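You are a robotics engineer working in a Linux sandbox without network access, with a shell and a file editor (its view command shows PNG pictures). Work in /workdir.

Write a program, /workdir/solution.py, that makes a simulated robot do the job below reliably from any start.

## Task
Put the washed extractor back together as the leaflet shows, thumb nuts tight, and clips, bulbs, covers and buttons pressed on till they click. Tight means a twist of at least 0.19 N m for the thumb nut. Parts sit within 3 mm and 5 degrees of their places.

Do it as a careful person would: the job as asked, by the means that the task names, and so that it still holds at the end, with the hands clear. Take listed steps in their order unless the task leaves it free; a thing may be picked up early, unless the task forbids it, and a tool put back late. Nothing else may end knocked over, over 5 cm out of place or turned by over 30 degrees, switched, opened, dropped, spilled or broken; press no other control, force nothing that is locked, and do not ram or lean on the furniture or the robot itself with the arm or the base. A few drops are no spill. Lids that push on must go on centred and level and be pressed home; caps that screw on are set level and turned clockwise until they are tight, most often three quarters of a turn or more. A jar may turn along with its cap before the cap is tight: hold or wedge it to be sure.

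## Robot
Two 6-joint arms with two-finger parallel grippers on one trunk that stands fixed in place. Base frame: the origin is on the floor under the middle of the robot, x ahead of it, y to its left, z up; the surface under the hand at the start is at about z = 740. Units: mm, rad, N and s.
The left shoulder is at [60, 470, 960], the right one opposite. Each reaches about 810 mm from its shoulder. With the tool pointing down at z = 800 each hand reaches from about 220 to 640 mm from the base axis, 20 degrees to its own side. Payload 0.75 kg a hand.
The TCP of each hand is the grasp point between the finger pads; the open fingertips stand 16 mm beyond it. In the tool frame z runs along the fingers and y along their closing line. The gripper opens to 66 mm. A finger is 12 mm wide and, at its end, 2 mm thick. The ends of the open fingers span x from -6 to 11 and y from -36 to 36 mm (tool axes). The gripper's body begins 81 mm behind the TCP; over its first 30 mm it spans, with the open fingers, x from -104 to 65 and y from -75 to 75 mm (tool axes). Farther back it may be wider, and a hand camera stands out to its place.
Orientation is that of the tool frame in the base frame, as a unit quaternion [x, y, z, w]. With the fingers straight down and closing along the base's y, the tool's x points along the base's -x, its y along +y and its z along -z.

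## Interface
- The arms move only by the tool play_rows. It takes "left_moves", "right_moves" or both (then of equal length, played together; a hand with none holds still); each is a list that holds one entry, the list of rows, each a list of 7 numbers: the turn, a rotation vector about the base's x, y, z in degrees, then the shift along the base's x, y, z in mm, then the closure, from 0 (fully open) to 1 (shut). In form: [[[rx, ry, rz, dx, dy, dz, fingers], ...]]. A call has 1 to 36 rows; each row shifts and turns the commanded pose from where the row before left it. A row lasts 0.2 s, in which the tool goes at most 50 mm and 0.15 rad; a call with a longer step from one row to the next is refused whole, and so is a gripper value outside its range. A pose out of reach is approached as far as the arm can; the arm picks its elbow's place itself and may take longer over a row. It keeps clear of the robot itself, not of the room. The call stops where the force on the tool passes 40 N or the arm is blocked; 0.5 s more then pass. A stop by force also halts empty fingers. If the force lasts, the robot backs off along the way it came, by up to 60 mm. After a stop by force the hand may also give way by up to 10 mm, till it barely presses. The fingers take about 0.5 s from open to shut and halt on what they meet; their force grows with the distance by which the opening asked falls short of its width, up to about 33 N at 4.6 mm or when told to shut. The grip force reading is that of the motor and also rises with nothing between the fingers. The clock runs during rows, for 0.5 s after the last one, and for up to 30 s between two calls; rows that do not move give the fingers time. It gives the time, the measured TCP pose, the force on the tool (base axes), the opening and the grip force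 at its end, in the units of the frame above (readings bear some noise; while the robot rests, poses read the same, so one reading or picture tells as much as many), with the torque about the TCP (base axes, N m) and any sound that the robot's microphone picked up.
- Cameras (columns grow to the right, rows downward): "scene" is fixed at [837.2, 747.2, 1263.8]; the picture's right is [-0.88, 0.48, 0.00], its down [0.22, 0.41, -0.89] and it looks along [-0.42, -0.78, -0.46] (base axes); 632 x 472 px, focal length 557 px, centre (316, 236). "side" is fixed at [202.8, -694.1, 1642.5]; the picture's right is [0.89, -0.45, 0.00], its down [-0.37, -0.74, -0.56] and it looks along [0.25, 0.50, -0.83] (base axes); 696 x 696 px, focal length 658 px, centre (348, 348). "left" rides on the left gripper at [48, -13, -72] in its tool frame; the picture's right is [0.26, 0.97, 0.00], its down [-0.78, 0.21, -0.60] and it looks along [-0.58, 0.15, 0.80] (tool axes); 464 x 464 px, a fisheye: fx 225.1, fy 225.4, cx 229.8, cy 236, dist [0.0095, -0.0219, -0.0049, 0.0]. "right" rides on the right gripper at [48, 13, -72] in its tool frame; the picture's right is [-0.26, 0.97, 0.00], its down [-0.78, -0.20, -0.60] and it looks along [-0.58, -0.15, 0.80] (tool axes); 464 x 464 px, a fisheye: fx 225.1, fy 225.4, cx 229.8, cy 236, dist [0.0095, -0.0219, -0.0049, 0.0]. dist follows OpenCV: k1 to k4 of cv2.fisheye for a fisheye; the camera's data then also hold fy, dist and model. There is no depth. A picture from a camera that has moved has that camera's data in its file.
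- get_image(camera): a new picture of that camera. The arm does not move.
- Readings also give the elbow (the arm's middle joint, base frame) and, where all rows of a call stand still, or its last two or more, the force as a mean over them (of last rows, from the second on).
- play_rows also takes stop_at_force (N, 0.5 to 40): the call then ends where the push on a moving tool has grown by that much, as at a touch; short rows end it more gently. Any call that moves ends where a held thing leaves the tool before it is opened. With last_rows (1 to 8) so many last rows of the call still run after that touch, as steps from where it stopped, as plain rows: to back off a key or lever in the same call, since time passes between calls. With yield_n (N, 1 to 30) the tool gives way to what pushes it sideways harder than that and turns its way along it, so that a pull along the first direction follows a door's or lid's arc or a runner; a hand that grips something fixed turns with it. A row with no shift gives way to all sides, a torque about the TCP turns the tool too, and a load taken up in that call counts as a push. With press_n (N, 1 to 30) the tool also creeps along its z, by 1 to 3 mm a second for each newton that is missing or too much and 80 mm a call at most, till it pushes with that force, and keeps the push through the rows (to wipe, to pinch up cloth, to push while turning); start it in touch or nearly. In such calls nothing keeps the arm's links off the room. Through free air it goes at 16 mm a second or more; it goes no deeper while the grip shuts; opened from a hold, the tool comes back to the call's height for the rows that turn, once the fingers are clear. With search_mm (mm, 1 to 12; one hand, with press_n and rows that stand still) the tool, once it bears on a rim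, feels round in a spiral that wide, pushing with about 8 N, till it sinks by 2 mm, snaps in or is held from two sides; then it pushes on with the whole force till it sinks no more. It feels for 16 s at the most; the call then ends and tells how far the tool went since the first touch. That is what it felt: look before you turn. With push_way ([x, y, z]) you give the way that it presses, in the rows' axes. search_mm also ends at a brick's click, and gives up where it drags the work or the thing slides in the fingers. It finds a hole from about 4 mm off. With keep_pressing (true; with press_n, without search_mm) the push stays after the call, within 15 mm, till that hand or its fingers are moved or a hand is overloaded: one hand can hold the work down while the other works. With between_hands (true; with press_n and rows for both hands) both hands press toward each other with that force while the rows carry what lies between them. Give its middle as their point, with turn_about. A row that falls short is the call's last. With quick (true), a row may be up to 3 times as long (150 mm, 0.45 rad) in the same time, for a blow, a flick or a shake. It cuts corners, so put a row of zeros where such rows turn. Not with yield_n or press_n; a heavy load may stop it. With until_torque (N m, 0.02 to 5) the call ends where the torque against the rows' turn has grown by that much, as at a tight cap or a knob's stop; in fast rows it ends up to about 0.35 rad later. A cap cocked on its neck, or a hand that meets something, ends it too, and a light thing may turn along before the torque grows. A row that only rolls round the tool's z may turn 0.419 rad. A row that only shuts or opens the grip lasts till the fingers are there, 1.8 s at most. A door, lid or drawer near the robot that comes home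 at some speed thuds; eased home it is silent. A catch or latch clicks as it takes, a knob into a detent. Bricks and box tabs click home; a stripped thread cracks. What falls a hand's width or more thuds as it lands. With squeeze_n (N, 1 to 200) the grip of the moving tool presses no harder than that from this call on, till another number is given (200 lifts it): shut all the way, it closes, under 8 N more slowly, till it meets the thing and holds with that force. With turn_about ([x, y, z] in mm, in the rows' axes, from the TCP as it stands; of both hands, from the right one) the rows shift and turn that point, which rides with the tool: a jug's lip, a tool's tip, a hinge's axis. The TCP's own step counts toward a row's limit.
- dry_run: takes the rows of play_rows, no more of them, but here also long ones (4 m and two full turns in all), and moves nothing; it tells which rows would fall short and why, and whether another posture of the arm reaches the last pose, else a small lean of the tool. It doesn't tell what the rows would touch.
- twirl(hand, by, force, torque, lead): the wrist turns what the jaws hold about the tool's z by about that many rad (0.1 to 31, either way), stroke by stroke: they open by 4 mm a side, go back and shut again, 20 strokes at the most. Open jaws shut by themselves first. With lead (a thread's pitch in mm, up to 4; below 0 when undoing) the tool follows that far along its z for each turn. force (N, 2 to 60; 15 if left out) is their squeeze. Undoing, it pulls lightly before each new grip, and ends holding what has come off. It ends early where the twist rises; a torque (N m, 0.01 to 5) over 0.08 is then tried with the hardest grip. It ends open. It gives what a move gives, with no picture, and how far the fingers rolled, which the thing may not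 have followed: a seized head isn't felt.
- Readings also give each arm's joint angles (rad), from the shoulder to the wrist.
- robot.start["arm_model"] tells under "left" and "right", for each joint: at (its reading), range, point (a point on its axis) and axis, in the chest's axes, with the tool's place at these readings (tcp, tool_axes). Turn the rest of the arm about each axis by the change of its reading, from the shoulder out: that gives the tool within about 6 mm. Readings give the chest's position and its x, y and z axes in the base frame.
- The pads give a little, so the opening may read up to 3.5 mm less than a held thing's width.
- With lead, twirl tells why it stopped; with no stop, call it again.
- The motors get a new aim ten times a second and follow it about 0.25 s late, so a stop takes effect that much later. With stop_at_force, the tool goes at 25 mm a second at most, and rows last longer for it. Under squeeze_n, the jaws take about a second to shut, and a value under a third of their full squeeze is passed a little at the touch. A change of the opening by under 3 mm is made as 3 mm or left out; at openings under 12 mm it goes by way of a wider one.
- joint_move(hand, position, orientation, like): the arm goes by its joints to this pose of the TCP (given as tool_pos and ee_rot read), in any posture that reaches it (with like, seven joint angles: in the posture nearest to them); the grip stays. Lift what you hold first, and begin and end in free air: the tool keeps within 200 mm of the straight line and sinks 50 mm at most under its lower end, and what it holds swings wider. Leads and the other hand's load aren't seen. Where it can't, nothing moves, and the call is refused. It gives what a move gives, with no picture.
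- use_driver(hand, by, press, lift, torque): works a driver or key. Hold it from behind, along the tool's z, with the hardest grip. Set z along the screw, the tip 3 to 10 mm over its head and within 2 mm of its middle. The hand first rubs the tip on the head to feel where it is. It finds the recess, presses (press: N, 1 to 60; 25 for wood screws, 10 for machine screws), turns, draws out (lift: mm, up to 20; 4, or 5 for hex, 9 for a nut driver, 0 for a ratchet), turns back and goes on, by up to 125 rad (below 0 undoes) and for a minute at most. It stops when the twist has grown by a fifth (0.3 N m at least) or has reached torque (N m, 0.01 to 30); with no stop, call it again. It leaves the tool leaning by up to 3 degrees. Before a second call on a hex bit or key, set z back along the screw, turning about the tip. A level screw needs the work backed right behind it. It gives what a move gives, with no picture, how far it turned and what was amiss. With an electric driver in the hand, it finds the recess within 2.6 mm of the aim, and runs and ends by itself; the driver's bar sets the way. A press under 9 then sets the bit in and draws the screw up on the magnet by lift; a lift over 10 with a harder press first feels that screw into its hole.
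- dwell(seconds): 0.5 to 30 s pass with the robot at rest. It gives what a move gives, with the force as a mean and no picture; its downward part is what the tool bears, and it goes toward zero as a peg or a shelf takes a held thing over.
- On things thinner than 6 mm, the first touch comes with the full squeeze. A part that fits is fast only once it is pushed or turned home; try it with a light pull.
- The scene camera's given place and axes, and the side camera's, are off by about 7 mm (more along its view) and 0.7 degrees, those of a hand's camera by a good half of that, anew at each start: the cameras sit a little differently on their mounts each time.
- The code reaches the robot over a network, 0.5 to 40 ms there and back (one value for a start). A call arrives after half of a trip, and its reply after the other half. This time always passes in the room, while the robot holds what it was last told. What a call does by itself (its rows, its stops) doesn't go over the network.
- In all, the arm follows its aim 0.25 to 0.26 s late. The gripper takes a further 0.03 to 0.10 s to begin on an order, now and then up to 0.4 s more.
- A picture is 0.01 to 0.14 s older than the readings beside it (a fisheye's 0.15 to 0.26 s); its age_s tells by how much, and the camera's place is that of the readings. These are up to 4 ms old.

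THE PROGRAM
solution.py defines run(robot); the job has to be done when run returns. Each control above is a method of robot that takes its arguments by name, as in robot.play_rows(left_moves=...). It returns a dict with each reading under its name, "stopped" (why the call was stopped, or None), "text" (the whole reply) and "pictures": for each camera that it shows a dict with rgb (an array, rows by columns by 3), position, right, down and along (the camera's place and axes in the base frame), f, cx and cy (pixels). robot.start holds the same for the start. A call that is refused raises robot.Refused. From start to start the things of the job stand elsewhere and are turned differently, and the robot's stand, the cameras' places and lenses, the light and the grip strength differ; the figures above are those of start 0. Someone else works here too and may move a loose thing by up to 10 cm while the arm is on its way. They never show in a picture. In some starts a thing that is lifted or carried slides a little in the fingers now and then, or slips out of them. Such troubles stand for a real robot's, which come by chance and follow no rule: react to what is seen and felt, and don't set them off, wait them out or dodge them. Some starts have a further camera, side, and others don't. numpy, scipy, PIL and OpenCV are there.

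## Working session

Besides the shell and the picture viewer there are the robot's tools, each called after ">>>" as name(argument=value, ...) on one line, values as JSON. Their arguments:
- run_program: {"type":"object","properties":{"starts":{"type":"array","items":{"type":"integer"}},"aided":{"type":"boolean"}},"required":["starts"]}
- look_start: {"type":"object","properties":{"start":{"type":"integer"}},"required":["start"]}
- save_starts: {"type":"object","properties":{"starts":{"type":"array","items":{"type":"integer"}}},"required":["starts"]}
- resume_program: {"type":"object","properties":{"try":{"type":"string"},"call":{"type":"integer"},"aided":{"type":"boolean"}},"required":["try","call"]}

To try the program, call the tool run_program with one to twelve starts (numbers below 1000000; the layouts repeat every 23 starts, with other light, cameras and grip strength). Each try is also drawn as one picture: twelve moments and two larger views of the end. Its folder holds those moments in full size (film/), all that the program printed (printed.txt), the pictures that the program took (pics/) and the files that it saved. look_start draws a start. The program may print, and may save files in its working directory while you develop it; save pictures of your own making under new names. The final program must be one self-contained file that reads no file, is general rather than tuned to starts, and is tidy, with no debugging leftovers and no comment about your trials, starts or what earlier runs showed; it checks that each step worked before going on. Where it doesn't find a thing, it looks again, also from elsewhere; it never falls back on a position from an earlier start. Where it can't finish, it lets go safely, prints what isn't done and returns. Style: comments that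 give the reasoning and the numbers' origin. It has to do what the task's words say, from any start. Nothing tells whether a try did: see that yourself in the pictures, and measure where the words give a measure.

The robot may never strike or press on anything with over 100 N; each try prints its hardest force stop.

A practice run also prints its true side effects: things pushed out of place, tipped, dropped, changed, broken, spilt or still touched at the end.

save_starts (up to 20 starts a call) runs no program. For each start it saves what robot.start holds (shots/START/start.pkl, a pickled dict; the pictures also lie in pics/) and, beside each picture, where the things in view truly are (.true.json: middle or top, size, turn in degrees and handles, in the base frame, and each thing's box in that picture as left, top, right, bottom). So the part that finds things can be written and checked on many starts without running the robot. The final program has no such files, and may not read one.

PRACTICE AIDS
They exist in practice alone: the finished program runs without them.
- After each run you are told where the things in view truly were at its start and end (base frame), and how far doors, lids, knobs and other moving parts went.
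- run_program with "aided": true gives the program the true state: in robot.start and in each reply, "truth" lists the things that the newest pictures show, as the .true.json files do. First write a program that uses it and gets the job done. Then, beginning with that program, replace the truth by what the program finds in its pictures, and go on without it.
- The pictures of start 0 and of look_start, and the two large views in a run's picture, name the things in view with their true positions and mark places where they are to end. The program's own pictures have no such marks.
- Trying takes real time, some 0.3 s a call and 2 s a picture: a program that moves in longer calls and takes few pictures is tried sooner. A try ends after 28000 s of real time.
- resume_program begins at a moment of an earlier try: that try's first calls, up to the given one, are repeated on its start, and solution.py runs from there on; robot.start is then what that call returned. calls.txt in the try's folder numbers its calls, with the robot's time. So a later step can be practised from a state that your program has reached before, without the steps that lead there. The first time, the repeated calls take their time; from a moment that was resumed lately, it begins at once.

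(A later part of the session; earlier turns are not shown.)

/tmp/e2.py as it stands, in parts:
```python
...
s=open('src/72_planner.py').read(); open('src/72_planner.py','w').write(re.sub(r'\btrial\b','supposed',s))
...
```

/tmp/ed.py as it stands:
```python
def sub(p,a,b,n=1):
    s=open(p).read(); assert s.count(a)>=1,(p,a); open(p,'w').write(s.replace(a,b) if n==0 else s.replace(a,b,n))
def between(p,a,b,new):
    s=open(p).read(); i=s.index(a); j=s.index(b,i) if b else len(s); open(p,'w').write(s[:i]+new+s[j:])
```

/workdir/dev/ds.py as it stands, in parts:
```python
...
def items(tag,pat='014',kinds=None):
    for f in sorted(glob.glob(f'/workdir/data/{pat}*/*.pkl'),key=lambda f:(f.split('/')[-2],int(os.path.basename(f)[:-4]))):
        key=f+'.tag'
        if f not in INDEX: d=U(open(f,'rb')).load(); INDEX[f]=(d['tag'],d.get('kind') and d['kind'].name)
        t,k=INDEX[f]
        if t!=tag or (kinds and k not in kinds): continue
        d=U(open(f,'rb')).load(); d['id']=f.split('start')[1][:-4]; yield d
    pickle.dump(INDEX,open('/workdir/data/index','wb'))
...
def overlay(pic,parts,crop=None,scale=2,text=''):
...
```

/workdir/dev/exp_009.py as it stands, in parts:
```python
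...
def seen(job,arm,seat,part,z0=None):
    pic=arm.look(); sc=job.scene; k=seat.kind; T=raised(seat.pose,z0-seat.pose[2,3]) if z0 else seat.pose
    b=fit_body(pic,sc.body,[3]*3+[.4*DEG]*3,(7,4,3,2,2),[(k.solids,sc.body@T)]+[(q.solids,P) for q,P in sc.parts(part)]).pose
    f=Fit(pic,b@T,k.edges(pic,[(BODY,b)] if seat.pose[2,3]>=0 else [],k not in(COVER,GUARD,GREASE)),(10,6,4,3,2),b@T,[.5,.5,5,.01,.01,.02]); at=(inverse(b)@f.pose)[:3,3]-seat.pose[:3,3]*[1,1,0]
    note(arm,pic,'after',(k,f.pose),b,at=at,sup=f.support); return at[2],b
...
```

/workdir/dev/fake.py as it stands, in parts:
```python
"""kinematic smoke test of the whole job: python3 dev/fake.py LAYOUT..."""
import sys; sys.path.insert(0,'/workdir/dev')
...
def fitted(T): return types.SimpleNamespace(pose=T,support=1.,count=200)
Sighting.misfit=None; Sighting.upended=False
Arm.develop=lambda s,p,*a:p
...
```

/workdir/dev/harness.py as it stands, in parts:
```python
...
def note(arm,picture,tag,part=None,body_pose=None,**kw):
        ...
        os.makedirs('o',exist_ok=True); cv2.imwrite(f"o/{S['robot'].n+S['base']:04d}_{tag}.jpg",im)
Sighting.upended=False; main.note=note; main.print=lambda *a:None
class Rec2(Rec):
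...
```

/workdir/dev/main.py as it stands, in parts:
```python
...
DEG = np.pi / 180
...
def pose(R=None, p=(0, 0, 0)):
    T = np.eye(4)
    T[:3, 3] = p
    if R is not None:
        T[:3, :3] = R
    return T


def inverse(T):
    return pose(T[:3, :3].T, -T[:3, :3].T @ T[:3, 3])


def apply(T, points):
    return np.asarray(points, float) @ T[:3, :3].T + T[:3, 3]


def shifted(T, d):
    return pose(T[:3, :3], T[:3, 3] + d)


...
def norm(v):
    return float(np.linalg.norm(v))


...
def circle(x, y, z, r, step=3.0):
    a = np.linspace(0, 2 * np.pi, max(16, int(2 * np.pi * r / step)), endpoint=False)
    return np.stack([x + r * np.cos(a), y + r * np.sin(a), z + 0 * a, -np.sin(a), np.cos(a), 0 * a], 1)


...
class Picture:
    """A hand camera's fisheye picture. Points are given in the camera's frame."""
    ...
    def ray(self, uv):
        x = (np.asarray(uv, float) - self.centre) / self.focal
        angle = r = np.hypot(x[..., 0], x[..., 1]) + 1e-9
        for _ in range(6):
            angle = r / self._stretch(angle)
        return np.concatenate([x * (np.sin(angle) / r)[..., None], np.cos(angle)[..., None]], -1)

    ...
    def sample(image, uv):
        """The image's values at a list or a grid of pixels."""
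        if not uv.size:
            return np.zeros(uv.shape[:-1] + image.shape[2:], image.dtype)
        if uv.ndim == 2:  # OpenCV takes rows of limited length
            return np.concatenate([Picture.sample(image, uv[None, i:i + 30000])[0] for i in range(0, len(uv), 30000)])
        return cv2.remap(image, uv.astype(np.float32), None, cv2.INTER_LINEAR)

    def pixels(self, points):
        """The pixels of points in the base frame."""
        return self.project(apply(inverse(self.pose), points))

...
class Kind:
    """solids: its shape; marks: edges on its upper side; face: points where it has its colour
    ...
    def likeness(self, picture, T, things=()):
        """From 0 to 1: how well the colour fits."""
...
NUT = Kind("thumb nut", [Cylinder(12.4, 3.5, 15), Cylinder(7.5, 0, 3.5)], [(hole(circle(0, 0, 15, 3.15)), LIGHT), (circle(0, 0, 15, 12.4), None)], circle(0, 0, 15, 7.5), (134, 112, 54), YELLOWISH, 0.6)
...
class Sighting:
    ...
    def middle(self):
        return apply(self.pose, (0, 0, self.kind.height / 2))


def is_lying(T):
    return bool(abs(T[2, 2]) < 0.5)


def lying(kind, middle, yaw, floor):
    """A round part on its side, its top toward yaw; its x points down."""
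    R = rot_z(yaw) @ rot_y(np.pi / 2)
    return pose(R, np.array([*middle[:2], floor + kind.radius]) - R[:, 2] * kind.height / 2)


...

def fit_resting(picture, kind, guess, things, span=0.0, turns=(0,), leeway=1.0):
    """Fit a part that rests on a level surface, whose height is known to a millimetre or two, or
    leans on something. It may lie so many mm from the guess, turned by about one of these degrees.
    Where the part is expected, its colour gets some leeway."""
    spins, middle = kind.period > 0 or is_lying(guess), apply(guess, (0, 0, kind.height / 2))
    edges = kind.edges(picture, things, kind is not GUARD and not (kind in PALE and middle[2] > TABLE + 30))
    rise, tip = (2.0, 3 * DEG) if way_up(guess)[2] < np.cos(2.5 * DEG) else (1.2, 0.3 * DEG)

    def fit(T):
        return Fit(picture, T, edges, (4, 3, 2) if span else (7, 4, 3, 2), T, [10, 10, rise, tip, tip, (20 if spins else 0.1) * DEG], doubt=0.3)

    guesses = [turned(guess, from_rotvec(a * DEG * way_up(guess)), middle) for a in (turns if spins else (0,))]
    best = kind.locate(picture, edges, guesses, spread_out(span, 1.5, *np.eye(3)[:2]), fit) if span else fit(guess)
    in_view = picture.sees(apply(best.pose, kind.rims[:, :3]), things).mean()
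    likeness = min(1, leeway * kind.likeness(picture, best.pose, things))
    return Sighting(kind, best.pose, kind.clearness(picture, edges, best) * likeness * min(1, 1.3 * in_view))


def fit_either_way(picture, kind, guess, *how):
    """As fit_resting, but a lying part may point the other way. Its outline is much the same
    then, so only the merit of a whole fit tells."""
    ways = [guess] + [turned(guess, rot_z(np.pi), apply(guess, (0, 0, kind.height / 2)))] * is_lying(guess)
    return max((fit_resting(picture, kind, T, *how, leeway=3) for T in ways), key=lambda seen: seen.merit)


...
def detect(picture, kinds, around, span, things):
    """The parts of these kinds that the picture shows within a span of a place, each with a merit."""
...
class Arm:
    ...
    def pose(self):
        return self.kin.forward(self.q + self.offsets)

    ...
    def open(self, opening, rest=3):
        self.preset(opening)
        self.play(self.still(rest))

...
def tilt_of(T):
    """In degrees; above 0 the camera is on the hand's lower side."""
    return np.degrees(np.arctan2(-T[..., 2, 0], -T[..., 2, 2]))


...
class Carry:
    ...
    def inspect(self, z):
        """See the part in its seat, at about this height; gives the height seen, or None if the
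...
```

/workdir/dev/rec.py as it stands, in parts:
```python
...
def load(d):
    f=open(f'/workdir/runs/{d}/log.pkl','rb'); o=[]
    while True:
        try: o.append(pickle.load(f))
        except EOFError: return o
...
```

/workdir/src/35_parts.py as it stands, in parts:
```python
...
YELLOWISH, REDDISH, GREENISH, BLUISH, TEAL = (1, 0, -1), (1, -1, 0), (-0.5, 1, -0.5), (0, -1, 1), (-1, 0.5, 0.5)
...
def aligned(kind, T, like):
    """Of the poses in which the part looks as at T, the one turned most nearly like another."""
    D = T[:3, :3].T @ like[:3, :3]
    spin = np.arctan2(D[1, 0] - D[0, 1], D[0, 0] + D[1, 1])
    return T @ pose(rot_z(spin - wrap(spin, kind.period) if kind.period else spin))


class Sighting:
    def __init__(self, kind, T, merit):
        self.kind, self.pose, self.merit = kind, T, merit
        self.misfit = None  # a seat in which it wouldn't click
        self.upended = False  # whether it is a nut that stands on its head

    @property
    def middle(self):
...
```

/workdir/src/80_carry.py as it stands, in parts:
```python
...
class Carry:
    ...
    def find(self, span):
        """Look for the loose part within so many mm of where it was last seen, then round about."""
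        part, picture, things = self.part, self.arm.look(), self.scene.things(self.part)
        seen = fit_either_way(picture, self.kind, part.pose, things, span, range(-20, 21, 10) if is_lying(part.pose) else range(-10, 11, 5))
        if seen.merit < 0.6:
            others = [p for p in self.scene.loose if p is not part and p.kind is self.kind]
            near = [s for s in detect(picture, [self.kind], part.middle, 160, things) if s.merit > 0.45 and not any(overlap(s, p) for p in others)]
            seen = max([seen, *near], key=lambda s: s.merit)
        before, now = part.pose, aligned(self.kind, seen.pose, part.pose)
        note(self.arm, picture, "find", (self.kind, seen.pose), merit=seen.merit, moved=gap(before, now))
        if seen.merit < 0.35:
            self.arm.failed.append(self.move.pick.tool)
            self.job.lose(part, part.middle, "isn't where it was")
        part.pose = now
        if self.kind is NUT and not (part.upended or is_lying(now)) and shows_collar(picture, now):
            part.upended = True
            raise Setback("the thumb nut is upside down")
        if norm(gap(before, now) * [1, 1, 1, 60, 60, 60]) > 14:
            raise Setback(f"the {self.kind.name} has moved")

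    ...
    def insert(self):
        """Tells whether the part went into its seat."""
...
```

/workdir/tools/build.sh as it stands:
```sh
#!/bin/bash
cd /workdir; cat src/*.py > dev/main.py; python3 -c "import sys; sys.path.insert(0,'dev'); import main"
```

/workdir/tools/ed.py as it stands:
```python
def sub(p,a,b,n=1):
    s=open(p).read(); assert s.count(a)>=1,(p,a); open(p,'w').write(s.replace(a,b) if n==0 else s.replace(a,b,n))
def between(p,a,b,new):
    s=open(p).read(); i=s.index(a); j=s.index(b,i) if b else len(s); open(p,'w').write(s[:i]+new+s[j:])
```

```bash
cd /workdir; python3 - <<'E'
import sys; sys.path.insert(0,'tools')
from ed import sub
sub('src/35_parts.py','''        self.upended = False  # whether it is a nut that stands on its head
''','''        self.upended = False  # whether it is a nut that stands on its head
        self.surety = 0.0  # the best merit with which a hand over it has seen it where it is now
''')
sub('src/80_carry.py','''        before, now = part.pose, aligned(self.kind, seen.pose, part.pose)
        note(self.arm, picture, "find"''','''        # From afar, a lying part may fit best the wrong way round, with a merit of up to 0.77.
        # So only a better sighting than those before it counts as proof that it points the other way.
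        stayed = norm(seen.middle - part.middle) < 14
        if stayed and seen.pose[:3, 2] @ part.pose[:3, 2] < -0.5 and seen.merit < min(part.surety, 0.8):
            seen.pose = shifted(part.pose, seen.middle - part.middle)
        part.surety = max(seen.merit, stayed * part.surety)
        before, now = part.pose, aligned(self.kind, seen.pose, part.pose)
        note(self.arm, picture, "find"''')
sub('dev/fake.py','Sighting.upended=False','Sighting.upended=False; Sighting.surety=0.0')
sub('dev/harness.py','Sighting.upended=False;','Sighting.upended=False; Sighting.surety=0.0;')
E
sed -n 24,52p src/80_carry.py; ls dev; cat dev/solution_full.py; cat src/70_plan.py | sed -n 60,140p
```

```text
    # ---- taking

    def find(self, span):
        """Look for the loose part within so many mm of where it was last seen, then round about."""
        part, picture, things = self.part, self.arm.look(), self.scene.things(self.part)
        seen = fit_either_way(picture, self.kind, part.pose, things, span, range(-20, 21, 10) if is_lying(part.pose) else range(-10, 11, 5))
        if seen.merit < 0.6:
            others = [p for p in self.scene.loose if p is not part and p.kind is self.kind]
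            near = [s for s in detect(picture, [self.kind], part.middle, 160, things) if s.merit > 0.45 and not any(overlap(s, p) for p in others)]
            seen = max([seen, *near], key=lambda s: s.merit)
        # From afar, a lying part may fit best the wrong way round, with a merit of up to 0.77.
        # So only a better sighting than those before it counts as proof that it points the other way.
        stayed = norm(seen.middle - part.middle) < 14
        if stayed and seen.pose[:3, 2] @ part.pose[:3, 2] < -0.5 and seen.merit < min(part.surety, 0.8):
            seen.pose = shifted(part.pose, seen.middle - part.middle)
        part.surety = max(seen.merit, stayed * part.surety)
        before, now = part.pose, aligned(self.kind, seen.pose, part.pose)
        note(self.arm, picture, "find", (self.kind, seen.pose), merit=seen.merit, moved=gap(before, now))
        if seen.merit < 0.35:
            self.arm.failed.append(self.move.pick.tool)
            self.job.lose(part, part.middle, "isn't where it was")
        part.pose = now
        if self.kind is NUT and not (part.upended or is_lying(now)) and shows_collar(picture, now):
            part.upended = True
            raise Setback("the thumb nut is upside down")
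        if norm(gap(before, now) * [1, 1, 1, 60, 60, 60]) > 14:
            raise Setback(f"the {self.kind.name} has moved")

    def pick(self):
__pycache__
at.py
ba_body.py
cal.pkl
calib.py
det.py
dims.py
dropexp.py
drops.py
ds.py
ev_det.py
ev_find.py
ev_held.py
exp_009.py
exp_cover.py
extract.py
fake.py
guards.py
harness.py
held.py
hyst.py
inject.py
joints.py
jt.py
kin.py
main.py
main014.py
maps.py
mont_.py
notes.py
nuts.py
old_80_job.py.txt
parts_data.py
piv.py
plan.py
presses.py
rec.py
replay_survey.py
resurvey.py
sect.py
solution_full.py
sv.py
sv2.py
touch.py
vis.py
why.py
import sys; sys.path.insert(0,'/workdir/dev')
from harness import *
def run(robot): full(robot)
    """A tool pose on a part. Two grips have the same key if the part sits alike in the fingers.
    Askew, the pads turn the part as they close; lift is how far over its place it is let go."""
    key: object
    tool: np.ndarray
    width: float
    cost: float = 0.0
    askew: float = 0.0
    lift: float = 0.0
    opening: float = None


@functools.cache
def standing_grips(kind, lifts):
    """Every way to have a standing part in the hand, in its frame."""
    out = []
    for (heading, width), lift in itertools.product(GRIPS[kind][1].items(), lifts):
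        ends = kind in (CHARCOAL, GREASE) and heading % 180 == 0  # a tab's ends give a poor hold on its turn
        for tilt in TILTS if kind is not BULB else {*TILTS, *STEEP}:
            out.append(Grip((tilt, heading % 180) if kind.period else tilt, raised(grasp(kind, heading, tilt), lift), width, 12 * ends + lift, lift=lift))
    return out


@functools.cache
def lying_grips(kind, picking):
    """Every way to have a lying part in the hand, in a level frame at its foot with x toward its
    top. Only a square hold by its sides serves to stand it up; any other can bring it nearer."""
    def grip(key, heading, tilt, along, width, askew):
        R = tool_axes((heading + askew) * DEG, tilt * DEG)
        return Grip(key, pose(R, (along, 0, 0) - R @ PAD), width, 1.5 * abs(askew) + 15 * (width > 2 * kind.radius), askew * DEG)

    out, along = [], BULB_GRIP * kind.height / BULB.height
    for askew in (0, 15, -15, 30, -30, 45, -45) if picking else (0,):
        for heading, tilt in itertools.product((0, 180), TILTS):
            out.append(grip((tilt, heading), heading, tilt, along, 2 * kind.radius, askew))
            out += [grip((tilt, heading + 90), heading + 90, tilt, kind.height / 2, kind.height, askew)] if abs(askew) < 20 else []
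        out += [grip(key, 180 * (key < 0), key - 90 * np.sign(key), along, 2 * kind.radius, askew) for key in STEEP if abs(askew) < 20]
    return out


class Obstacles:
    """Things for the hand to keep clear of: each its solids, the hollows in them and its pose."""

    def __init__(self, things):
        self.things = [(solids, hollows, inverse(T)) for solids, hollows, T in things]
        corners = [apply(T, bounds(tuple(solids))) for solids, _, T in things]
        self.low, self.high = np.array([c.min(0) for c in corners]), np.array([c.max(0) for c in corners])

    def room(self, P, wanted, cap=0.0):
        """How much more room than wanted the tightest of the points has, up to a cap; any value
        below zero if it has less."""
        wanted, columns = np.broadcast_to(wanted, len(P)), np.ascontiguousarray(P.T)
        least = min(cap, 3 * (columns[2] - TABLE - wanted).min() + 2)
        low, high = self.low - wanted.max() - cap, self.high + wanted.max() + cap
        for i in np.flatnonzero(((low < columns.max(1)) & (high > columns.min(1))).all(1)):
            near = ((columns > low[i, :, None]) & (columns < high[i, :, None])).all(0)
            if least >= 0 and near.any():
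                solids, hollows, back = self.things[i]
                inside = apply(back, P[near])
                d = distance(solids, inside)
                least = min(least, ((np.maximum(d, -distance(hollows, inside)) if hollows else d) - wanted[near]).min())
        return least


@functools.cache
def bounds(solids):
    """The corners of a box round some solids."""
    P = np.vstack([s.rim(z)[:, :3] for s in solids for z in (s.low, s.high)])
    return np.array(list(itertools.product(*zip(P.min(0), P.max(0)))))


def strain(arm, tools):
    """What each of a stack of tool poses costs by the arm's posture, also 25 mm higher, and by what
    went wrong near it; infinite if it can't be taken."""
    spare = np.minimum(arm.kin.spare(tools), arm.kin.spare(pose(p=25 * UP) @ tools))
    q, tilt = arm.kin.solve(tools).T / DEG, tilt_of(tools)
    grazing = np.maximum(0, tilt - 27) + 2 * np.maximum(0, tilt - 40)  # the camera then sees the work nearly edge on
    roll = np.degrees(np.arcsin(abs(tools[..., 2, 1])))  # on a part that leans
    cramped = 0.1 * np.maximum(0, q[2] - 120) * np.maximum(0, abs(q[3]) - 60)  # a folded arm with its hand to the side nears the trunk
    cost = (abs(tilt) + roll + grazing + cramped + 0.6 * np.maximum(0, 40 - spare) + 6 * np.maximum(0, 10 - spare)
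            + 0.04 * abs(q[5]) + 0.05 * abs(q[3]) + 0.5 * np.maximum(0, 28 - q[4]))
    for failed in arm.failed:
```

```bash
cd /workdir; bash tools/build.sh; cat > /tmp/d3.py <<'E'
import sys,json; sys.path.insert(0,'/workdir/dev')
from ds import *
from PIL import Image
import glob
def pic(n):
    f=f'/workdir/runs/032_start218/pics/{n}_left'; d=json.load(open(f+'.json')); d['rgb']=np.array(Image.open(f+'.png').convert('RGB')); p=Picture(d); p.black=30; return p
print(sorted(int(f.split('/')[-1].split('_')[0]) for f in glob.glob('/workdir/runs/032_start218/pics/*_left.png'))[-40:])
for n,uv in ((793,(208,222)),(796,(235,148)),(799,(244,172)),(802,(223,212)),(805,(236,147)),(808,(239,173)),(812,(220,210))):
    p=pic(n); p.cast=np.array([1.04,1.01,.95],np.float32); ray=p.pose[:3,:3]@p.ray(uv); eye=p.pose[:3,3]
    z=756.4; mid=eye+ray*(z-eye[2])/ray[2]
    D=detect(p,[NUT],mid,160,[])
    print(n,mid.round(),[(s.middle.round().tolist(),round(s.merit,2)) for s in D])
E
python3 /tmp/d3.py
```

```text
[618, 627, 636, 643, 651, 661, 669, 679, 685, 694, 700, 709, 717, 753, 756, 763, 766, 769, 772, 775, 782, 793, 796, 799, 802, 805, 808, 812, 815, 818, 821, 824, 827, 830, 833, 837, 840, 843, 846, 849]
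793 [453. 293. 756.] [([453.0, 297.0, 751.0], 0.29)]
796 [464. 302. 756.] []
799 [464. 301. 756.] []
802 [454. 294. 756.] []
805 [464. 304. 756.] []
808 [463. 302. 756.] []
812 [454. 294. 756.] []
```

```bash
cd /workdir; python3 - <<'E'
import sys; sys.path.insert(0,'tools')
from ed import sub
sub('src/80_carry.py','''        stayed = norm(seen.middle - part.middle) < 14
''','''        stayed = norm(seen.middle - part.middle) < 25  # two postures' readings may differ by 15 mm
''')
E
bash tools/build.sh; cat > /tmp/d4.py <<'E'
import sys,json; sys.path.insert(0,'/workdir/dev')
from ds import *
from PIL import Image
def pic(n):
    f=f'/workdir/runs/032_start218/pics/{n}_left'; d=json.load(open(f+'.json')); d['rgb']=np.array(Image.open(f+'.png').convert('RGB')); p=Picture(d); p.black=30; p.cast=np.array([1.04,1.01,.95],np.float32); return p
T=lying(NUT,np.array([464,301,0]),90*DEG,744)
d=lambda T:int(np.degrees(np.arctan2(T[1,2],T[0,2])))
mid=lambda T:apply(T,(0,0,NUT.height/2)).round(1)
s=fit_either_way(pic(799),NUT,T,[],6,range(-20,21,10)); T=s.pose; print(799,round(s.merit,2),d(T),mid(T))
for n in (802,812,821,830,840):
    s=fit_either_way(pic(n),NUT,T,[],12,range(-20,21,10)); print(n,round(s.merit,2),d(s.pose),mid(s.pose),'shift',norm(s.middle-mid(T)).round(1))
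    T2=shifted(T,s.middle-mid(T)) if s.pose[:3,2]@T[:3,2]<-0.5 else s.pose
    s=fit_either_way(pic(n),NUT,T2,[],12,range(-20,21,10)); print('   again',round(s.merit,2),d(s.pose),mid(s.pose))
    if n==802:
        ims=[overlay(pic(n),[(NUT,X)],crop=80,scale=5,text=t) for X,t in ((T,'B-near'),(s.pose,'fit'),(shifted(T,s.middle-mid(T)),'kept'))]
cv2.imwrite('/workdir/v/m1.png',np.hstack(ims))
E
python3 /tmp/d4.py
```

```text
799 0.95 86 [463.1 300.6 756.6]Traceback (most recent call last):
  File "/tmp/d4.py", line 11, in <module>
    s=fit_either_way(pic(n),NUT,T,[],12,range(-20,21,10)); print(n,round(s.merit,2),d(s.pose),mid(s.pose),'shift',norm(s.middle-mid(T)).round(1))
                                                                                                                  ^^^^^^^^^^^^^^^^^^^^^^^^^^^
AttributeError: 'float' object has no attribute 'round'
```

View /workdir/v/m1.png

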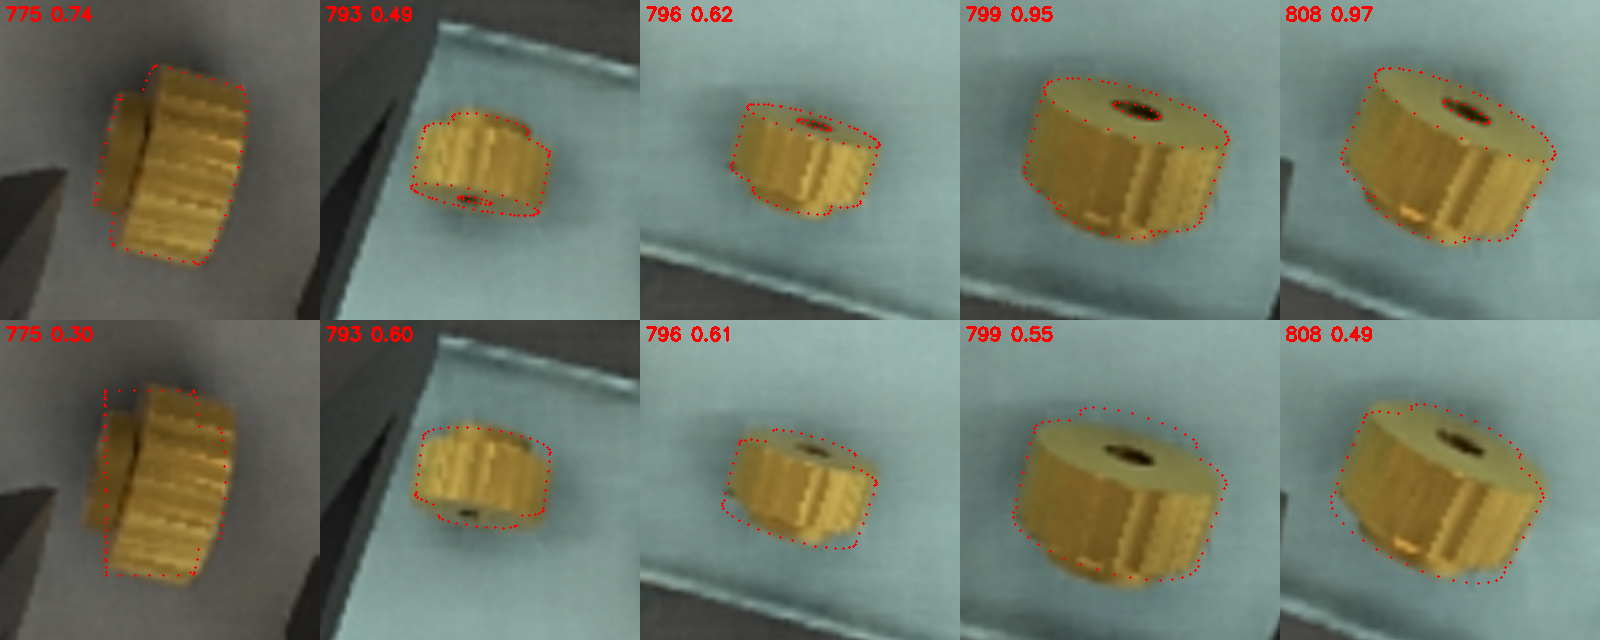

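```bash
cd /workdir; sed -i 's/norm(s.middle-mid(T)).round(1)/round(norm(s.middle-mid(T)),1)/' /tmp/d4.py; python3 /tmp/d4.py; sed -n 1,102p src/35_parts.py
```

```text
799 0.95 86 [463.1 300.6 756.6]
802 0.5 87 [453.6 294.  756.2] shift 11.5
   again 0.54 87 [453.6 294.  755.8]
812 0.35 87 [453.8 293.9 756.2] shift 11.5
   again 0.39 88 [453.7 293.8 755.9]
821 0.38 -79 [453.9 295.  756.5] shift 10.8
   again 0.39 -80 [453.7 295.2 756.4]
830 0.51 87 [453.6 294.  756.2] shift 11.6
   again 0.48 87 [453.6 294.  755.8]
840 0.37 -80 [453.3 295.7 756.4] shift 11.0
   again 0.37 -80 [453.3 295.6 756.3]
# ----------------------------------------------------------------------------------------------
# The loose parts. Sizes are measured in the hand cameras' pictures; a part's origin is the middle
# of its foot.
# ----------------------------------------------------------------------------------------------

TRAY_FLOOR = 4.0
# Tones: mixes of red, green and blue in which a part is lighter than what lies round it. Those
# that sum to zero are blind to shadows.
YELLOWISH, REDDISH, GREENISH, BLUISH, TEAL = (1, 0, -1), (1, -1, 0), (-0.5, 1, -0.5), (0, -1, 1), (-1, 0.5, 0.5)
DARK, LIGHT, GREYISH = (-0.33, -0.33, -0.33), (1, 0, 0), (1, -0.5, 0)


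class Kind:
    """solids: its shape; marks: edges on its upper side; face: points where it has its colour
    (red, green and blue in shares of 300); contrast: its tone against the table or a tray, in
    log units; period: the turn after which it looks the same, 0 if it is round."""

    def __init__(self, name, solids, marks, face, colour, tone, contrast, period=0.0, plain=()):
        self.name, self.solids, self.marks, self.face = name, [*solids, *plain], marks, face[:, :3]
        self.colour, self.tone, self.contrast, self.period = np.array(colour), tone, contrast, period
        self.toned, self.plain = solids, plain  # the plain solids have another colour
        self.rims = np.vstack([s.rim(z) for s in self.solids for z in (s.low, s.high)])
        self.height, self.radius = self.rims[:, 2].max(), np.hypot(*self.rims[:, :2].T).max()

    def edges(self, picture, things=(), toned=True):
        """For a Fit: the outline, in the part's tone or in any change of colour, and the marks."""
        def in_view(T):
            eye = apply(inverse(T), picture.pose[:3, 3])
            groups = [(outline(self.toned, self.plain, eye), self.tone if toned else None)]
            groups += [(outline(self.plain, self.toned, eye), None)] if self.plain else []
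            groups += [(marks[marks[:, 2] < eye[2] - 15], tone) for marks, tone in self.marks]
            return [(E[picture.unhidden(apply(T, E[:, :3]), things)], tone) for E, tone in groups if len(E)]

        return in_view

    def evidence(self, picture, edges, T, shifts):
        """For each shift of the part at T: how many of its edge samples show their contrast, and
        how many are in view."""
        shown = count = np.zeros(len(shifts))
        for samples, tone in edges(T):
            strength, free = picture.strengths(T, samples, shifts, tone, self.contrast)
            shown, count = shown + (free * strength).sum(1), count + free.sum(1)
        return shown, count

    def locate(self, picture, edges, guesses, shifts, fit, odds=None):
        """The best fit from the places where the edges show best; edge fitting alone would catch
        on a mesh or a tray's rim. `fit` refines a pose; `odds` tells how much support an unlikely
        one has to have beyond the others."""
        def score(T, shifts=np.zeros((1, 3))):
            shown, count = self.evidence(picture, edges, T, shifts)
            return shown - (0.35 + (odds(T) if odds else 0)) * count

        scores = [score(T, shifts) for T in guesses]
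        fits = [fit(shifted(guesses[i], shifts[scores[i].argmax()])) for i in np.argsort([-s.max() for s in scores])[:3]]
        return max(fits, key=lambda f: score(f.pose)[0] + 0.5 * f.support * f.count)

    def clearness(self, picture, edges, fit):
        """From 0 to 1: how well a fit's edges lie on those of the picture, and show their
        contrast. A mesh frays a third of them."""
        shown, count = self.evidence(picture, edges, fit.pose, np.zeros((1, 3)))
        frayed = any(tone is MESH for _, tone in self.marks)
        return float(min(1, fit.support * min(1, shown[0] / max(0.85 * count[0], 1)) * (1.45 if frayed else 1)))

    def likeness(self, picture, T, things=()):
        """From 0 to 1: how well the colour fits."""
        spots = apply(T, self.face)
        spots = spots[picture.sees(spots, things)]
        if len(spots) < 3:
            return 0.0
        colour = np.median(picture.sample(picture.raw, picture.pixels(spots)), 0) / picture.cast + 1e-3
        if norm(self.colour - 100) < 10 and (colour.mean() < 2.2 * picture.black) != (self.tone is DARK):
            return 0.0  # black parts are up to 1.7 times as light as the fingers, grey ones 2.8 times or more
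        allowed = 7 + 0.2 * norm(self.colour - 100)
        return float(np.exp(-0.5 * (norm(300 * colour / colour.sum() - self.colour) / allowed) ** 2))


def button(name, colour, tone, contrast):
    return Kind(name + " button", [Cylinder(10, 0, 18)], [(circle(0, 0, 18, 10), None)], circle(0, 0, 18, 4), colour, tone, contrast)


EARS = [(0, -65), (0, 65)]
SPOKES = np.vstack([line(rot_z(a) @ (20, side, 3), rot_z(a) @ (50, side, 3)) for a in np.arange(8) * 45 * DEG for side in (-1.3, 1.3)])
IMPELLER = Kind("impeller", [Cylinder(50, 0, 28)], [(np.vstack([circle(0, 0, 28, 41, 5), circle(0, 0, 18, 11), circle(0, 0, 18, 3.2)]), None)],
                circle(0, 0, 28, 45), (63, 93, 143), BLUISH, 0.3)
GUARD = Kind("guard", [Cylinder(57, 0, 3), Cylinder(10, 3, 20)] + [Cylinder(11, 0, 3, *e) for e in EARS],
             [(np.vstack([circle(0, 0, 20, 10)] + [circle(*e, 3, 3.4) for e in EARS]), None)], circle(0, 0, 20, 5), (101, 100, 99), REDDISH, 0.12, np.pi)
CHARCOAL = Kind("charcoal filter", [Box(34, 55, 0, 8), Box(4, 19.5, 8, 23)], [(rectangle(0, 0, 8, 29.3, 50.5), MESH)], rectangle(0, 0, 8, 22, 42), (97, 98, 105), DARK, 0.7, np.pi)
GREASE = Kind("grease filter", [Box(40, 55, 0, 5), Box(4, 22, 5, 22)], [(rectangle(0, 0, 5, 34.7, 49.9), MESH)], rectangle(0, 0, 5, 26, 42), (97, 99, 104), GREYISH, 0.15, np.pi)
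CUP = Kind("grease cup", [Box(30.2, 17.1, 27, 30.5, corner=6.5), Box(28.3, 16.7, 0, 27, corner=6.5)],
           [(hole(Box(27.4, 14.1, 0, 0, corner=2.5).rim(31.8)), LIGHT)], rectangle(0, 0, 30, 27, 14), (150, 100, 50), YELLOWISH, 0.6, np.pi)
NUT = Kind("thumb nut", [Cylinder(12.4, 3.5, 15), Cylinder(7.5, 0, 3.5)], [(hole(circle(0, 0, 15, 3.15)), LIGHT), (circle(0, 0, 15, 12.4), None)], circle(0, 0, 15, 7.5), (134, 112, 54), YELLOWISH, 0.6)
CLIP = Kind("clip", [Cylinder(14.5, 0, 2.5), Cylinder(7.8, 2.5, 19)], [], circle(0, 0, 19, 4), (97, 98, 105), DARK, 0.6)
BULB = Kind("bulb", [Cylinder(8.1, 9.4, 24.3), Cylinder(6.7, 24.3, 26.6), Cylinder(5.2, 26.6, 28.8)],
            [(circle(0, 0, 28.8, 5), None)], np.vstack([circle(0, 0, z, 3) for z in (15, 21)]),
            (122, 112, 66), YELLOWISH, 0.4, plain=[Cylinder(6.1, 0, 9.4)])
COVER = Kind("lamp cover", [Cylinder(21.5, 0, 35)], [(circle(0, 0, 35, 21.5), None)], circle(0, 0, 35, 12), (96, 100, 104), LIGHT, 0.25)
BUTTONS = {"red": button("red", (182, 61, 57), REDDISH, 0.7), "green": button("green", (82, 141, 77), GREENISH, 0.35),
           "yellow": button("yellow", (145, 123, 33), YELLOWISH, 0.9)}
PALE = (GUARD, GREASE, COVER, *BUTTONS.values())  # their tone doesn't tell them from the body
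COUNTS = {IMPELLER: 1, GUARD: 1, CHARCOAL: 2, GREASE: 2, CUP: 1, NUT: 3, CLIP: 2, BULB: 2, COVER: 2, **{b: 1 for b in BUTTONS.values()}}
```

```bash
cd /workdir; cat > /tmp/d5.py <<'E'
import sys,json; sys.path.insert(0,'/workdir/dev')
from ds import *
import main, inspect
from PIL import Image
def pic(n):
    f=f'/workdir/runs/032_start218/pics/{n}_left'; d=json.load(open(f+'.json')); d['rgb']=np.array(Image.open(f+'.png').convert('RGB')); p=Picture(d); p.black=30; p.cast=np.array([1.04,1.01,.95],np.float32); return p
src=inspect.getsource(main.fit_resting)
def variant(rise):
    g=dict(main.__dict__); exec(src.replace('(1.2, 0.3 * DEG)',f'({rise}, 0.3 * DEG)'),g); return g['fit_resting']
V={r:variant(r) for r in (1.2,2,3,5)}
d=lambda T:int(np.degrees(np.arctan2(T[1,2],T[0,2])))
for n in (793,796,799,802,805,808,812,815,818,821,824,830,840):
    p=pic(n); out=[]
    for r,f in V.items():
        S=[f(p,NUT,lying(NUT,np.array([460,298,0]),a*DEG,744),[],12,range(-20,21,10),3) for a in (87,267)]
        out.append('%.2f z%+5.1f /%.2f z%+5.1f'%(S[0].merit,S[0].middle[2]-756.4,S[1].merit,S[1].middle[2]-756.4))
    print(n,' | '.join(out), p.pose[:3,3].round(), int(tilt_of(p.tool)) if hasattr(p,'tool') and p.tool is not None else '')
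E
python3 /tmp/d5.py; grep -n "class Fit" -A62 src/20_picture.py
```

```text
793 0.35 z -0.3 /0.58 z -0.2 | 0.36 z -0.7 /0.58 z -0.4 | 0.38 z -1.2 /0.59 z -0.6 | 0.37 z -1.9 /0.60 z -0.8 [455. 326. 920.] 
796 0.54 z +0.0 /0.57 z -0.0 | 0.58 z -0.1 /0.58 z -0.1 | 0.56 z -0.2 /0.55 z -0.7 | 0.53 z +0.1 /0.53 z -1.1 [448. 336. 918.] 
799 0.94 z +0.3 /0.48 z +0.1 | 0.95 z +0.3 /0.53 z -0.0 | 0.96 z +0.2 /0.54 z +0.0 | 0.93 z +0.4 /0.56 z -0.0 [447. 338. 868.] 
802 0.54 z -0.4 /0.40 z -0.2 | 0.57 z -1.0 /0.42 z -0.8 | 0.63 z -1.8 /0.41 z -1.5 | 0.74 z -3.3 /0.45 z -3.4 [464. 312. 921.] 
805 0.46 z -0.2 /0.60 z -0.0 | 0.48 z -0.3 /0.62 z -0.0 | 0.48 z -0.5 /0.62 z -0.2 | 0.48 z -0.9 /0.57 z -0.2 [440. 334. 918.] 
808 0.96 z -0.1 /0.44 z -0.1 | 0.97 z -0.3 /0.47 z -0.1 | 0.97 z -0.4 /0.49 z -0.2 | 0.97 z -0.5 /0.49 z -0.3 [443. 337. 867.] 
812 0.34 z -0.3 /0.38 z -0.1 | 0.39 z -0.9 /0.37 z -0.2 | 0.37 z -1.5 /0.36 z -1.0 | 0.46 z -2.7 /0.43 z -3.7 [461. 313. 922.] 
815 0.52 z -0.1 /0.59 z -0.1 | 0.50 z -0.4 /0.60 z -0.2 | 0.50 z -0.6 /0.60 z -0.4 | 0.52 z -0.8 /0.60 z -0.6 [449. 336. 920.] 
818 0.95 z +0.0 /0.49 z +0.1 | 0.96 z -0.1 /0.47 z +0.2 | 0.96 z -0.0 /0.46 z -0.2 | 0.96 z -0.1 /0.46 z -0.3 [447. 339. 867.] 
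821 0.28 z -0.3 /0.39 z -0.1 | 0.36 z -0.8 /0.40 z -0.4 | 0.37 z -1.5 /0.38 z -1.7 | 0.51 z -2.9 /0.43 z -3.7 [465. 312. 923.] 
824 0.45 z -0.1 /0.63 z -0.1 | 0.46 z -0.5 /0.63 z -0.3 | 0.47 z -0.8 /0.65 z -0.6 | 0.46 z -1.1 /0.60 z -0.9 [439. 337. 916.] 
830 0.50 z -0.4 /0.35 z -0.1 | 0.48 z -0.9 /0.37 z -0.2 | 0.56 z -1.7 /0.35 z -0.8 | 0.56 z -3.3 /0.37 z -2.3 [462. 312. 924.] 
840 0.33 z -0.3 /0.38 z -0.1 | 0.32 z -0.7 /0.36 z -0.3 | 0.35 z -1.3 /0.40 z -1.2 | 0.49 z -2.5 /0.42 z -3.9 [463. 311. 920.] 
238:class Fit:
239-    """A thing's pose refined on the edges of a picture, looked for within so many pixels, round
240-    after round. `edges(T)` gives them, as pairs of samples and the tone that shows them. The prior
241-    is a pose and its spread along and about the given axes. Blur and shading make a thing look a
242-    little larger or smaller (`bleed`, in px, give or take `doubt`), which says nothing of its distance."""
243-
244-    def __init__(self, picture, T, edges, reaches, prior, spread, axes=np.eye(3), bleed=0.0, doubt=0.01):
245-        own = np.eye(7) / np.r_[spread, doubt][:, None]
246-        own[:6, :6] = own[:6, :6] @ np.kron(np.eye(2), axes.T @ T[:3, :3])
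247-        stiffness = information = own.T @ own
248-        self.pose, self.support, self.count = T, 0.0, 0
249-        for reach in reaches:
250-            groups = [(samples[picture.sees(apply(self.pose, samples[:, :3]))], tone) for samples, tone in edges(self.pose)]
251-            seen = [picture.offsets(self.pose, samples, reach, tone) for samples, tone in groups if len(samples)]
252-            if not seen:
253-                break
254-            offset, slope, J = (np.concatenate(x) for x in zip(*seen))
255-            offset, J = offset + bleed, np.c_[J, np.ones(len(J))]
256-            trust = np.clip((slope - 2.5) / 10, 0, 1)  # grain stays under 2.5
257-            pull, x = np.r_[gap(self.pose, prior), 0], np.zeros(7)
258-            for share in (1, 0.5, 0.3, 0.2):  # outliers lose their say step by step
259-                weight = 2 * trust / (1 + ((offset - J @ x) / max(reach * share, 0.6)) ** 2) ** 2
260-                information = J.T @ (J * weight[:, None]) + stiffness
261-                x = np.linalg.solve(information, J.T @ (weight * offset) + stiffness @ pull)
262-            self.pose = self.pose @ small(x[:6])
263-            agree = np.minimum(4 * trust, 1) * (np.abs(offset - J @ x) < 0.9)
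264-            self.support, self.count = float(agree.mean()), len(offset)
265-        self.information = information[:6, :6]
266-
```

```bash
cd /workdir; cat > /tmp/d6.py <<'E'
import sys,json; sys.path.insert(0,'/workdir/dev')
from ds import *
import main, inspect, textwrap
from PIL import Image
def pic(n):
    f=f'/workdir/runs/032_start218/pics/{n}_left'; d=json.load(open(f+'.json')); d['rgb']=np.array(Image.open(f+'.png').convert('RGB')); p=Picture(d); p.black=30; p.cast=np.array([1.04,1.01,.95],np.float32); return p
src=textwrap.dedent(inspect.getsource(main.Kind.edges))
def variant(expr):
    g=dict(main.__dict__); exec(src.replace('eye[2] - 15',f'eye[2] - ({expr})'),g); return g['edges']
V=[variant(e) for e in ('15','max(15, 0.2*norm(eye)*is_lying(T))','max(15, 0.3*norm(eye)*is_lying(T))','max(15, 0.45*norm(eye)*is_lying(T))')]
for n in (772,775,793,796,799,802,805,808,812,815,818,821,824,830,840):
    p=pic(n); out=[]
    for f in V:
        main.Kind.edges=f
        if n>780: S=[main.fit_resting(p,NUT,lying(NUT,np.array([460,298,0]),a*DEG,744),[],12,range(-20,21,10),3) for a in (87,267)]
        else:
            ray=p.pose[:3,:3]@p.ray({772:(240,152),775:(238,175)}[n]); eye=p.pose[:3,3]; mid=eye+ray*(752.4-eye[2])/ray[2]
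            S=[main.fit_resting(p,NUT,lying(NUT,mid,a*DEG,740),[],12,range(-20,21,10),3) for a in (58,238)]
        out.append('%.2f /%.2f'%(S[0].merit,S[1].merit))
    e=apply(inverse(S[0].pose),p.pose[:3,3])
    print(n,' | '.join(out), 'h %.0f r %.0f'%(e[2]-15,norm(e)), 'sup')
E
python3 /tmp/d6.py
```

```text
772 0.75 /0.42 | 0.75 /0.42 | 0.75 /0.42 | 0.75 /0.42 h -27 r 163 sup
775 0.74 /0.22 | 0.74 /0.29 | 0.74 /0.29 | 0.74 /0.29 h -23 r 117 sup
793 0.35 /0.58 | 0.33 /0.58 | 0.33 /0.58 | 0.33 /0.58 h 24 r 168 sup
796 0.54 /0.57 | 0.51 /0.57 | 0.51 /0.57 | 0.51 /0.57 h 25 r 167 sup
799 0.94 /0.48 | 0.94 /0.48 | 0.97 /0.48 | 0.97 /0.48 h 29 r 121 sup
802 0.54 /0.40 | 0.54 /0.40 | 0.54 /0.40 | 0.54 /0.40 h 10 r 167 sup
805 0.46 /0.60 | 0.46 /0.60 | 0.46 /0.60 | 0.46 /0.60 h 22 r 168 sup
808 0.96 /0.44 | 0.96 /0.44 | 0.97 /0.44 | 0.97 /0.44 h 27 r 120 sup
812 0.34 /0.38 | 0.34 /0.38 | 0.34 /0.38 | 0.34 /0.38 h 12 r 169 sup
815 0.52 /0.59 | 0.46 /0.59 | 0.46 /0.59 | 0.46 /0.59 h 25 r 169 sup
818 0.95 /0.49 | 0.95 /0.49 | 0.97 /0.49 | 0.97 /0.49 h 30 r 121 sup
821 0.28 /0.39 | 0.28 /0.39 | 0.28 /0.39 | 0.28 /0.39 h 10 r 169 sup
824 0.45 /0.63 | 0.42 /0.63 | 0.42 /0.63 | 0.42 /0.63 h 25 r 167 sup
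830 0.50 /0.35 | 0.50 /0.35 | 0.50 /0.35 | 0.50 /0.35 h 11 r 170 sup
840 0.33 /0.38 | 0.33 /0.38 | 0.33 /0.38 | 0.33 /0.38 h 10 r 166 sup
```

```bash
cd /workdir; cat > /tmp/d7.py <<'E'
import sys,json; sys.path.insert(0,'/workdir/dev')
from ds import *
import main, inspect, textwrap
from PIL import Image
def pic(n):
    f=f'/workdir/runs/032_start218/pics/{n}_left'; d=json.load(open(f+'.json')); d['rgb']=np.array(Image.open(f+'.png').convert('RGB')); p=Picture(d); p.black=30; p.cast=np.array([1.04,1.01,.95],np.float32); return p
for n in (793,796,799,802,805,808,812,815,821,840):
    p=pic(n); out=[]
    for a in (87,267):
        s=main.fit_resting(p,NUT,lying(NUT,np.array([460,298,0]),a*DEG,744),[],12,range(-20,21,10),3)
        l=NUT.likeness(p,s.pose); col=np.median(p.sample(p.raw,p.pixels(apply(s.pose,NUT.face))),0)/p.cast
        out.append('merit %.2f like %.2f clear %.2f col %s'%(s.merit,l,s.merit/min(1,3*l),(300*col/col.sum()).round()))
    print(n,' | '.join(out))
E
python3 /tmp/d7.py
```

```text
793 merit 0.35 like 0.15 clear 0.77 col [109. 111.  80.] | merit 0.58 like 0.92 clear 0.58 col [128. 116.  57.]
796 merit 0.54 like 0.20 clear 0.91 col [110. 112.  78.] | merit 0.57 like 0.96 clear 0.57 col [131. 111.  58.]
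799 merit 0.94 like 0.35 clear 0.94 col [113. 116.  71.] | merit 0.48 like 0.96 clear 0.48 col [137. 113.  50.]
802 merit 0.54 like 0.22 clear 0.81 col [113. 109.  78.] | merit 0.40 like 0.80 clear 0.40 col [125. 112.  63.]
805 merit 0.46 like 0.18 clear 0.87 col [110. 111.  79.] | merit 0.60 like 0.92 clear 0.60 col [128. 113.  59.]
808 merit 0.96 like 0.35 clear 0.96 col [113. 115.  71.] | merit 0.44 like 0.99 clear 0.44 col [133. 114.  52.]
812 merit 0.34 like 0.16 clear 0.73 col [110. 109.  81.] | merit 0.38 like 0.67 clear 0.38 col [122. 113.  65.]
815 merit 0.52 like 0.20 clear 0.89 col [110. 112.  78.] | merit 0.59 like 0.92 clear 0.59 col [129. 112.  59.]
821 merit 0.28 like 0.13 clear 0.71 col [109. 108.  82.] | merit 0.39 like 0.70 clear 0.39 col [124. 111.  66.]
840 merit 0.33 like 0.16 clear 0.70 col [110. 110.  80.] | merit 0.38 like 0.76 clear 0.38 col [124. 112.  63.]
```

```bash
cd /workdir; python3 - <<'E'
import sys; sys.path.insert(0,'tools')
from ed import sub
sub('src/35_parts.py','''    """solids: its shape; marks: edges on its upper side; face: points where it has its colour
    (red, green and blue in shares of 300); contrast: its tone against the table or a tray, in
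    log units; period: the turn after which it looks the same, 0 if it is round."""

    def __init__(self, name, solids, marks, face, colour, tone, contrast, period=0.0, plain=()):
        self.name, self.solids, self.marks, self.face = name, [*solids, *plain], marks, face[:, :3]
''','''    """solids: its shape; marks: edges on its upper side; face: points where it has its colour
    (red, green and blue in shares of 300); contrast: its tone against the table or a tray, in
    log units; period: the turn after which it looks the same, 0 if it is round; flank: points for
    its colour when it lies on its side, as an upright face takes on the tint of the tray."""

    def __init__(self, name, solids, marks, face, colour, tone, contrast, period=0.0, plain=(), flank=None):
        self.name, self.solids, self.marks = name, [*solids, *plain], marks
        self.face, self.flank = face[:, :3], (face if flank is None else flank)[:, :3]
''')
sub('src/35_parts.py','spots = apply(T, self.face)','spots = apply(T, self.flank if is_lying(T) else self.face)')
sub('src/35_parts.py','circle(0, 0, 15, 7.5), (134, 112, 54), YELLOWISH, 0.6)','circle(0, 0, 15, 7.5), (134, 112, 54), YELLOWISH, 0.6, flank=circle(0, 0, 8, 8))')
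E
grep -n "\.face" src/*.py | cut -c1-160; bash tools/build.sh; sed -i 's/NUT.face/NUT.flank/' /tmp/d7.py; python3 /tmp/d7.py; ls runs | tr '\n' ' ' | cut -c1-1500
```

```text
src/35_parts.py:21:        self.face, self.flank = face[:, :3], (face if flank is None else flank)[:, :3]
src/35_parts.py:68:        spots = apply(T, self.flank if is_lying(T) else self.face)
793 merit 0.77 like 0.97 clear 0.77 col [132. 115.  52.] | merit 0.58 like 0.98 clear 0.58 col [132. 115.  53.]
796 merit 0.91 like 0.97 clear 0.91 col [137. 113.  50.] | merit 0.57 like 0.98 clear 0.57 col [136. 113.  51.]
799 merit 0.94 like 0.94 clear 0.94 col [138. 113.  49.] | merit 0.48 like 0.97 clear 0.48 col [135. 114.  51.]
802 merit 0.81 like 0.98 clear 0.81 col [134. 114.  51.] | merit 0.40 like 0.98 clear 0.40 col [133. 115.  52.]
805 merit 0.87 like 0.99 clear 0.87 col [135. 113.  52.] | merit 0.60 like 0.99 clear 0.60 col [135. 113.  52.]
808 merit 0.96 like 0.95 clear 0.96 col [137. 113.  50.] | merit 0.44 like 0.99 clear 0.44 col [134. 114.  52.]
812 merit 0.73 like 0.99 clear 0.73 col [132. 114.  54.] | merit 0.38 like 0.98 clear 0.38 col [134. 114.  52.]
815 merit 0.89 like 0.99 clear 0.89 col [135. 113.  52.] | merit 0.59 like 0.99 clear 0.59 col [135. 113.  52.]
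821 merit 0.71 like 0.99 clear 0.71 col [134. 114.  52.] | merit 0.39 like 0.98 clear 0.39 col [132. 115.  54.]
840 merit 0.70 like 0.98 clear 0.70 col [132. 115.  53.] | merit 0.38 like 1.00 clear 0.38 col [133. 113.  54.]
003_start0 004_start10 004_start3 004_start4 005_start10 005_start3 006_start26 007_start0 007_start1 007_start10 007_start11 007_start2 007_start3 007_start4 007_start5 007_start6 007_start7 007_start8 007_start9 008_start1 008_start4 009_start0 009_start3 010_start0 011_start0 012_start3 013_start0 014_start12 014_start13 014_start14 014_start15 014_start16 014_start17 014_start18 014_start19 014_start20 014_start21 014_start22 014_start31 015_start12 015_start22 015_start3 015_start4 015_start8 015_start9 016_start46 016_start52 016_start54 016_start55 016_start56 016_start58 016_start59 016_start60 016_start63 016_start65 016_start66 016_start68 017_start70 017_start71 017_start72 017_start73 017_start74 017_start76 017_start80 017_start84 017_start85 017_start87 017_start90 017_start91 018_start0 019_start0 020_start103 020_start105 020_start110 020_start92 020_start93 020_start95 020_start97 020_start99 021_start111 021_start112 022_start111 022_start112 023_start113 023_start114 023_start115 023_start117 023_start119 023_start121 023_start123 023_start124 023_start125 023_start127 023_start131 023_start135 024_start138 024_start139 024_start140 024_start146 024_start147 024_start148 024_start150 024_start154 024_start155 024_start157 024_start158 024_start160 025_start146 026_start146 027_start146 028_start164 028_start165 028_start166 028_start167 028_start168 028_start169 028_start172 028_start174 028_start175 028_start176 028_start179 028_start182 029_start184 029_s
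```

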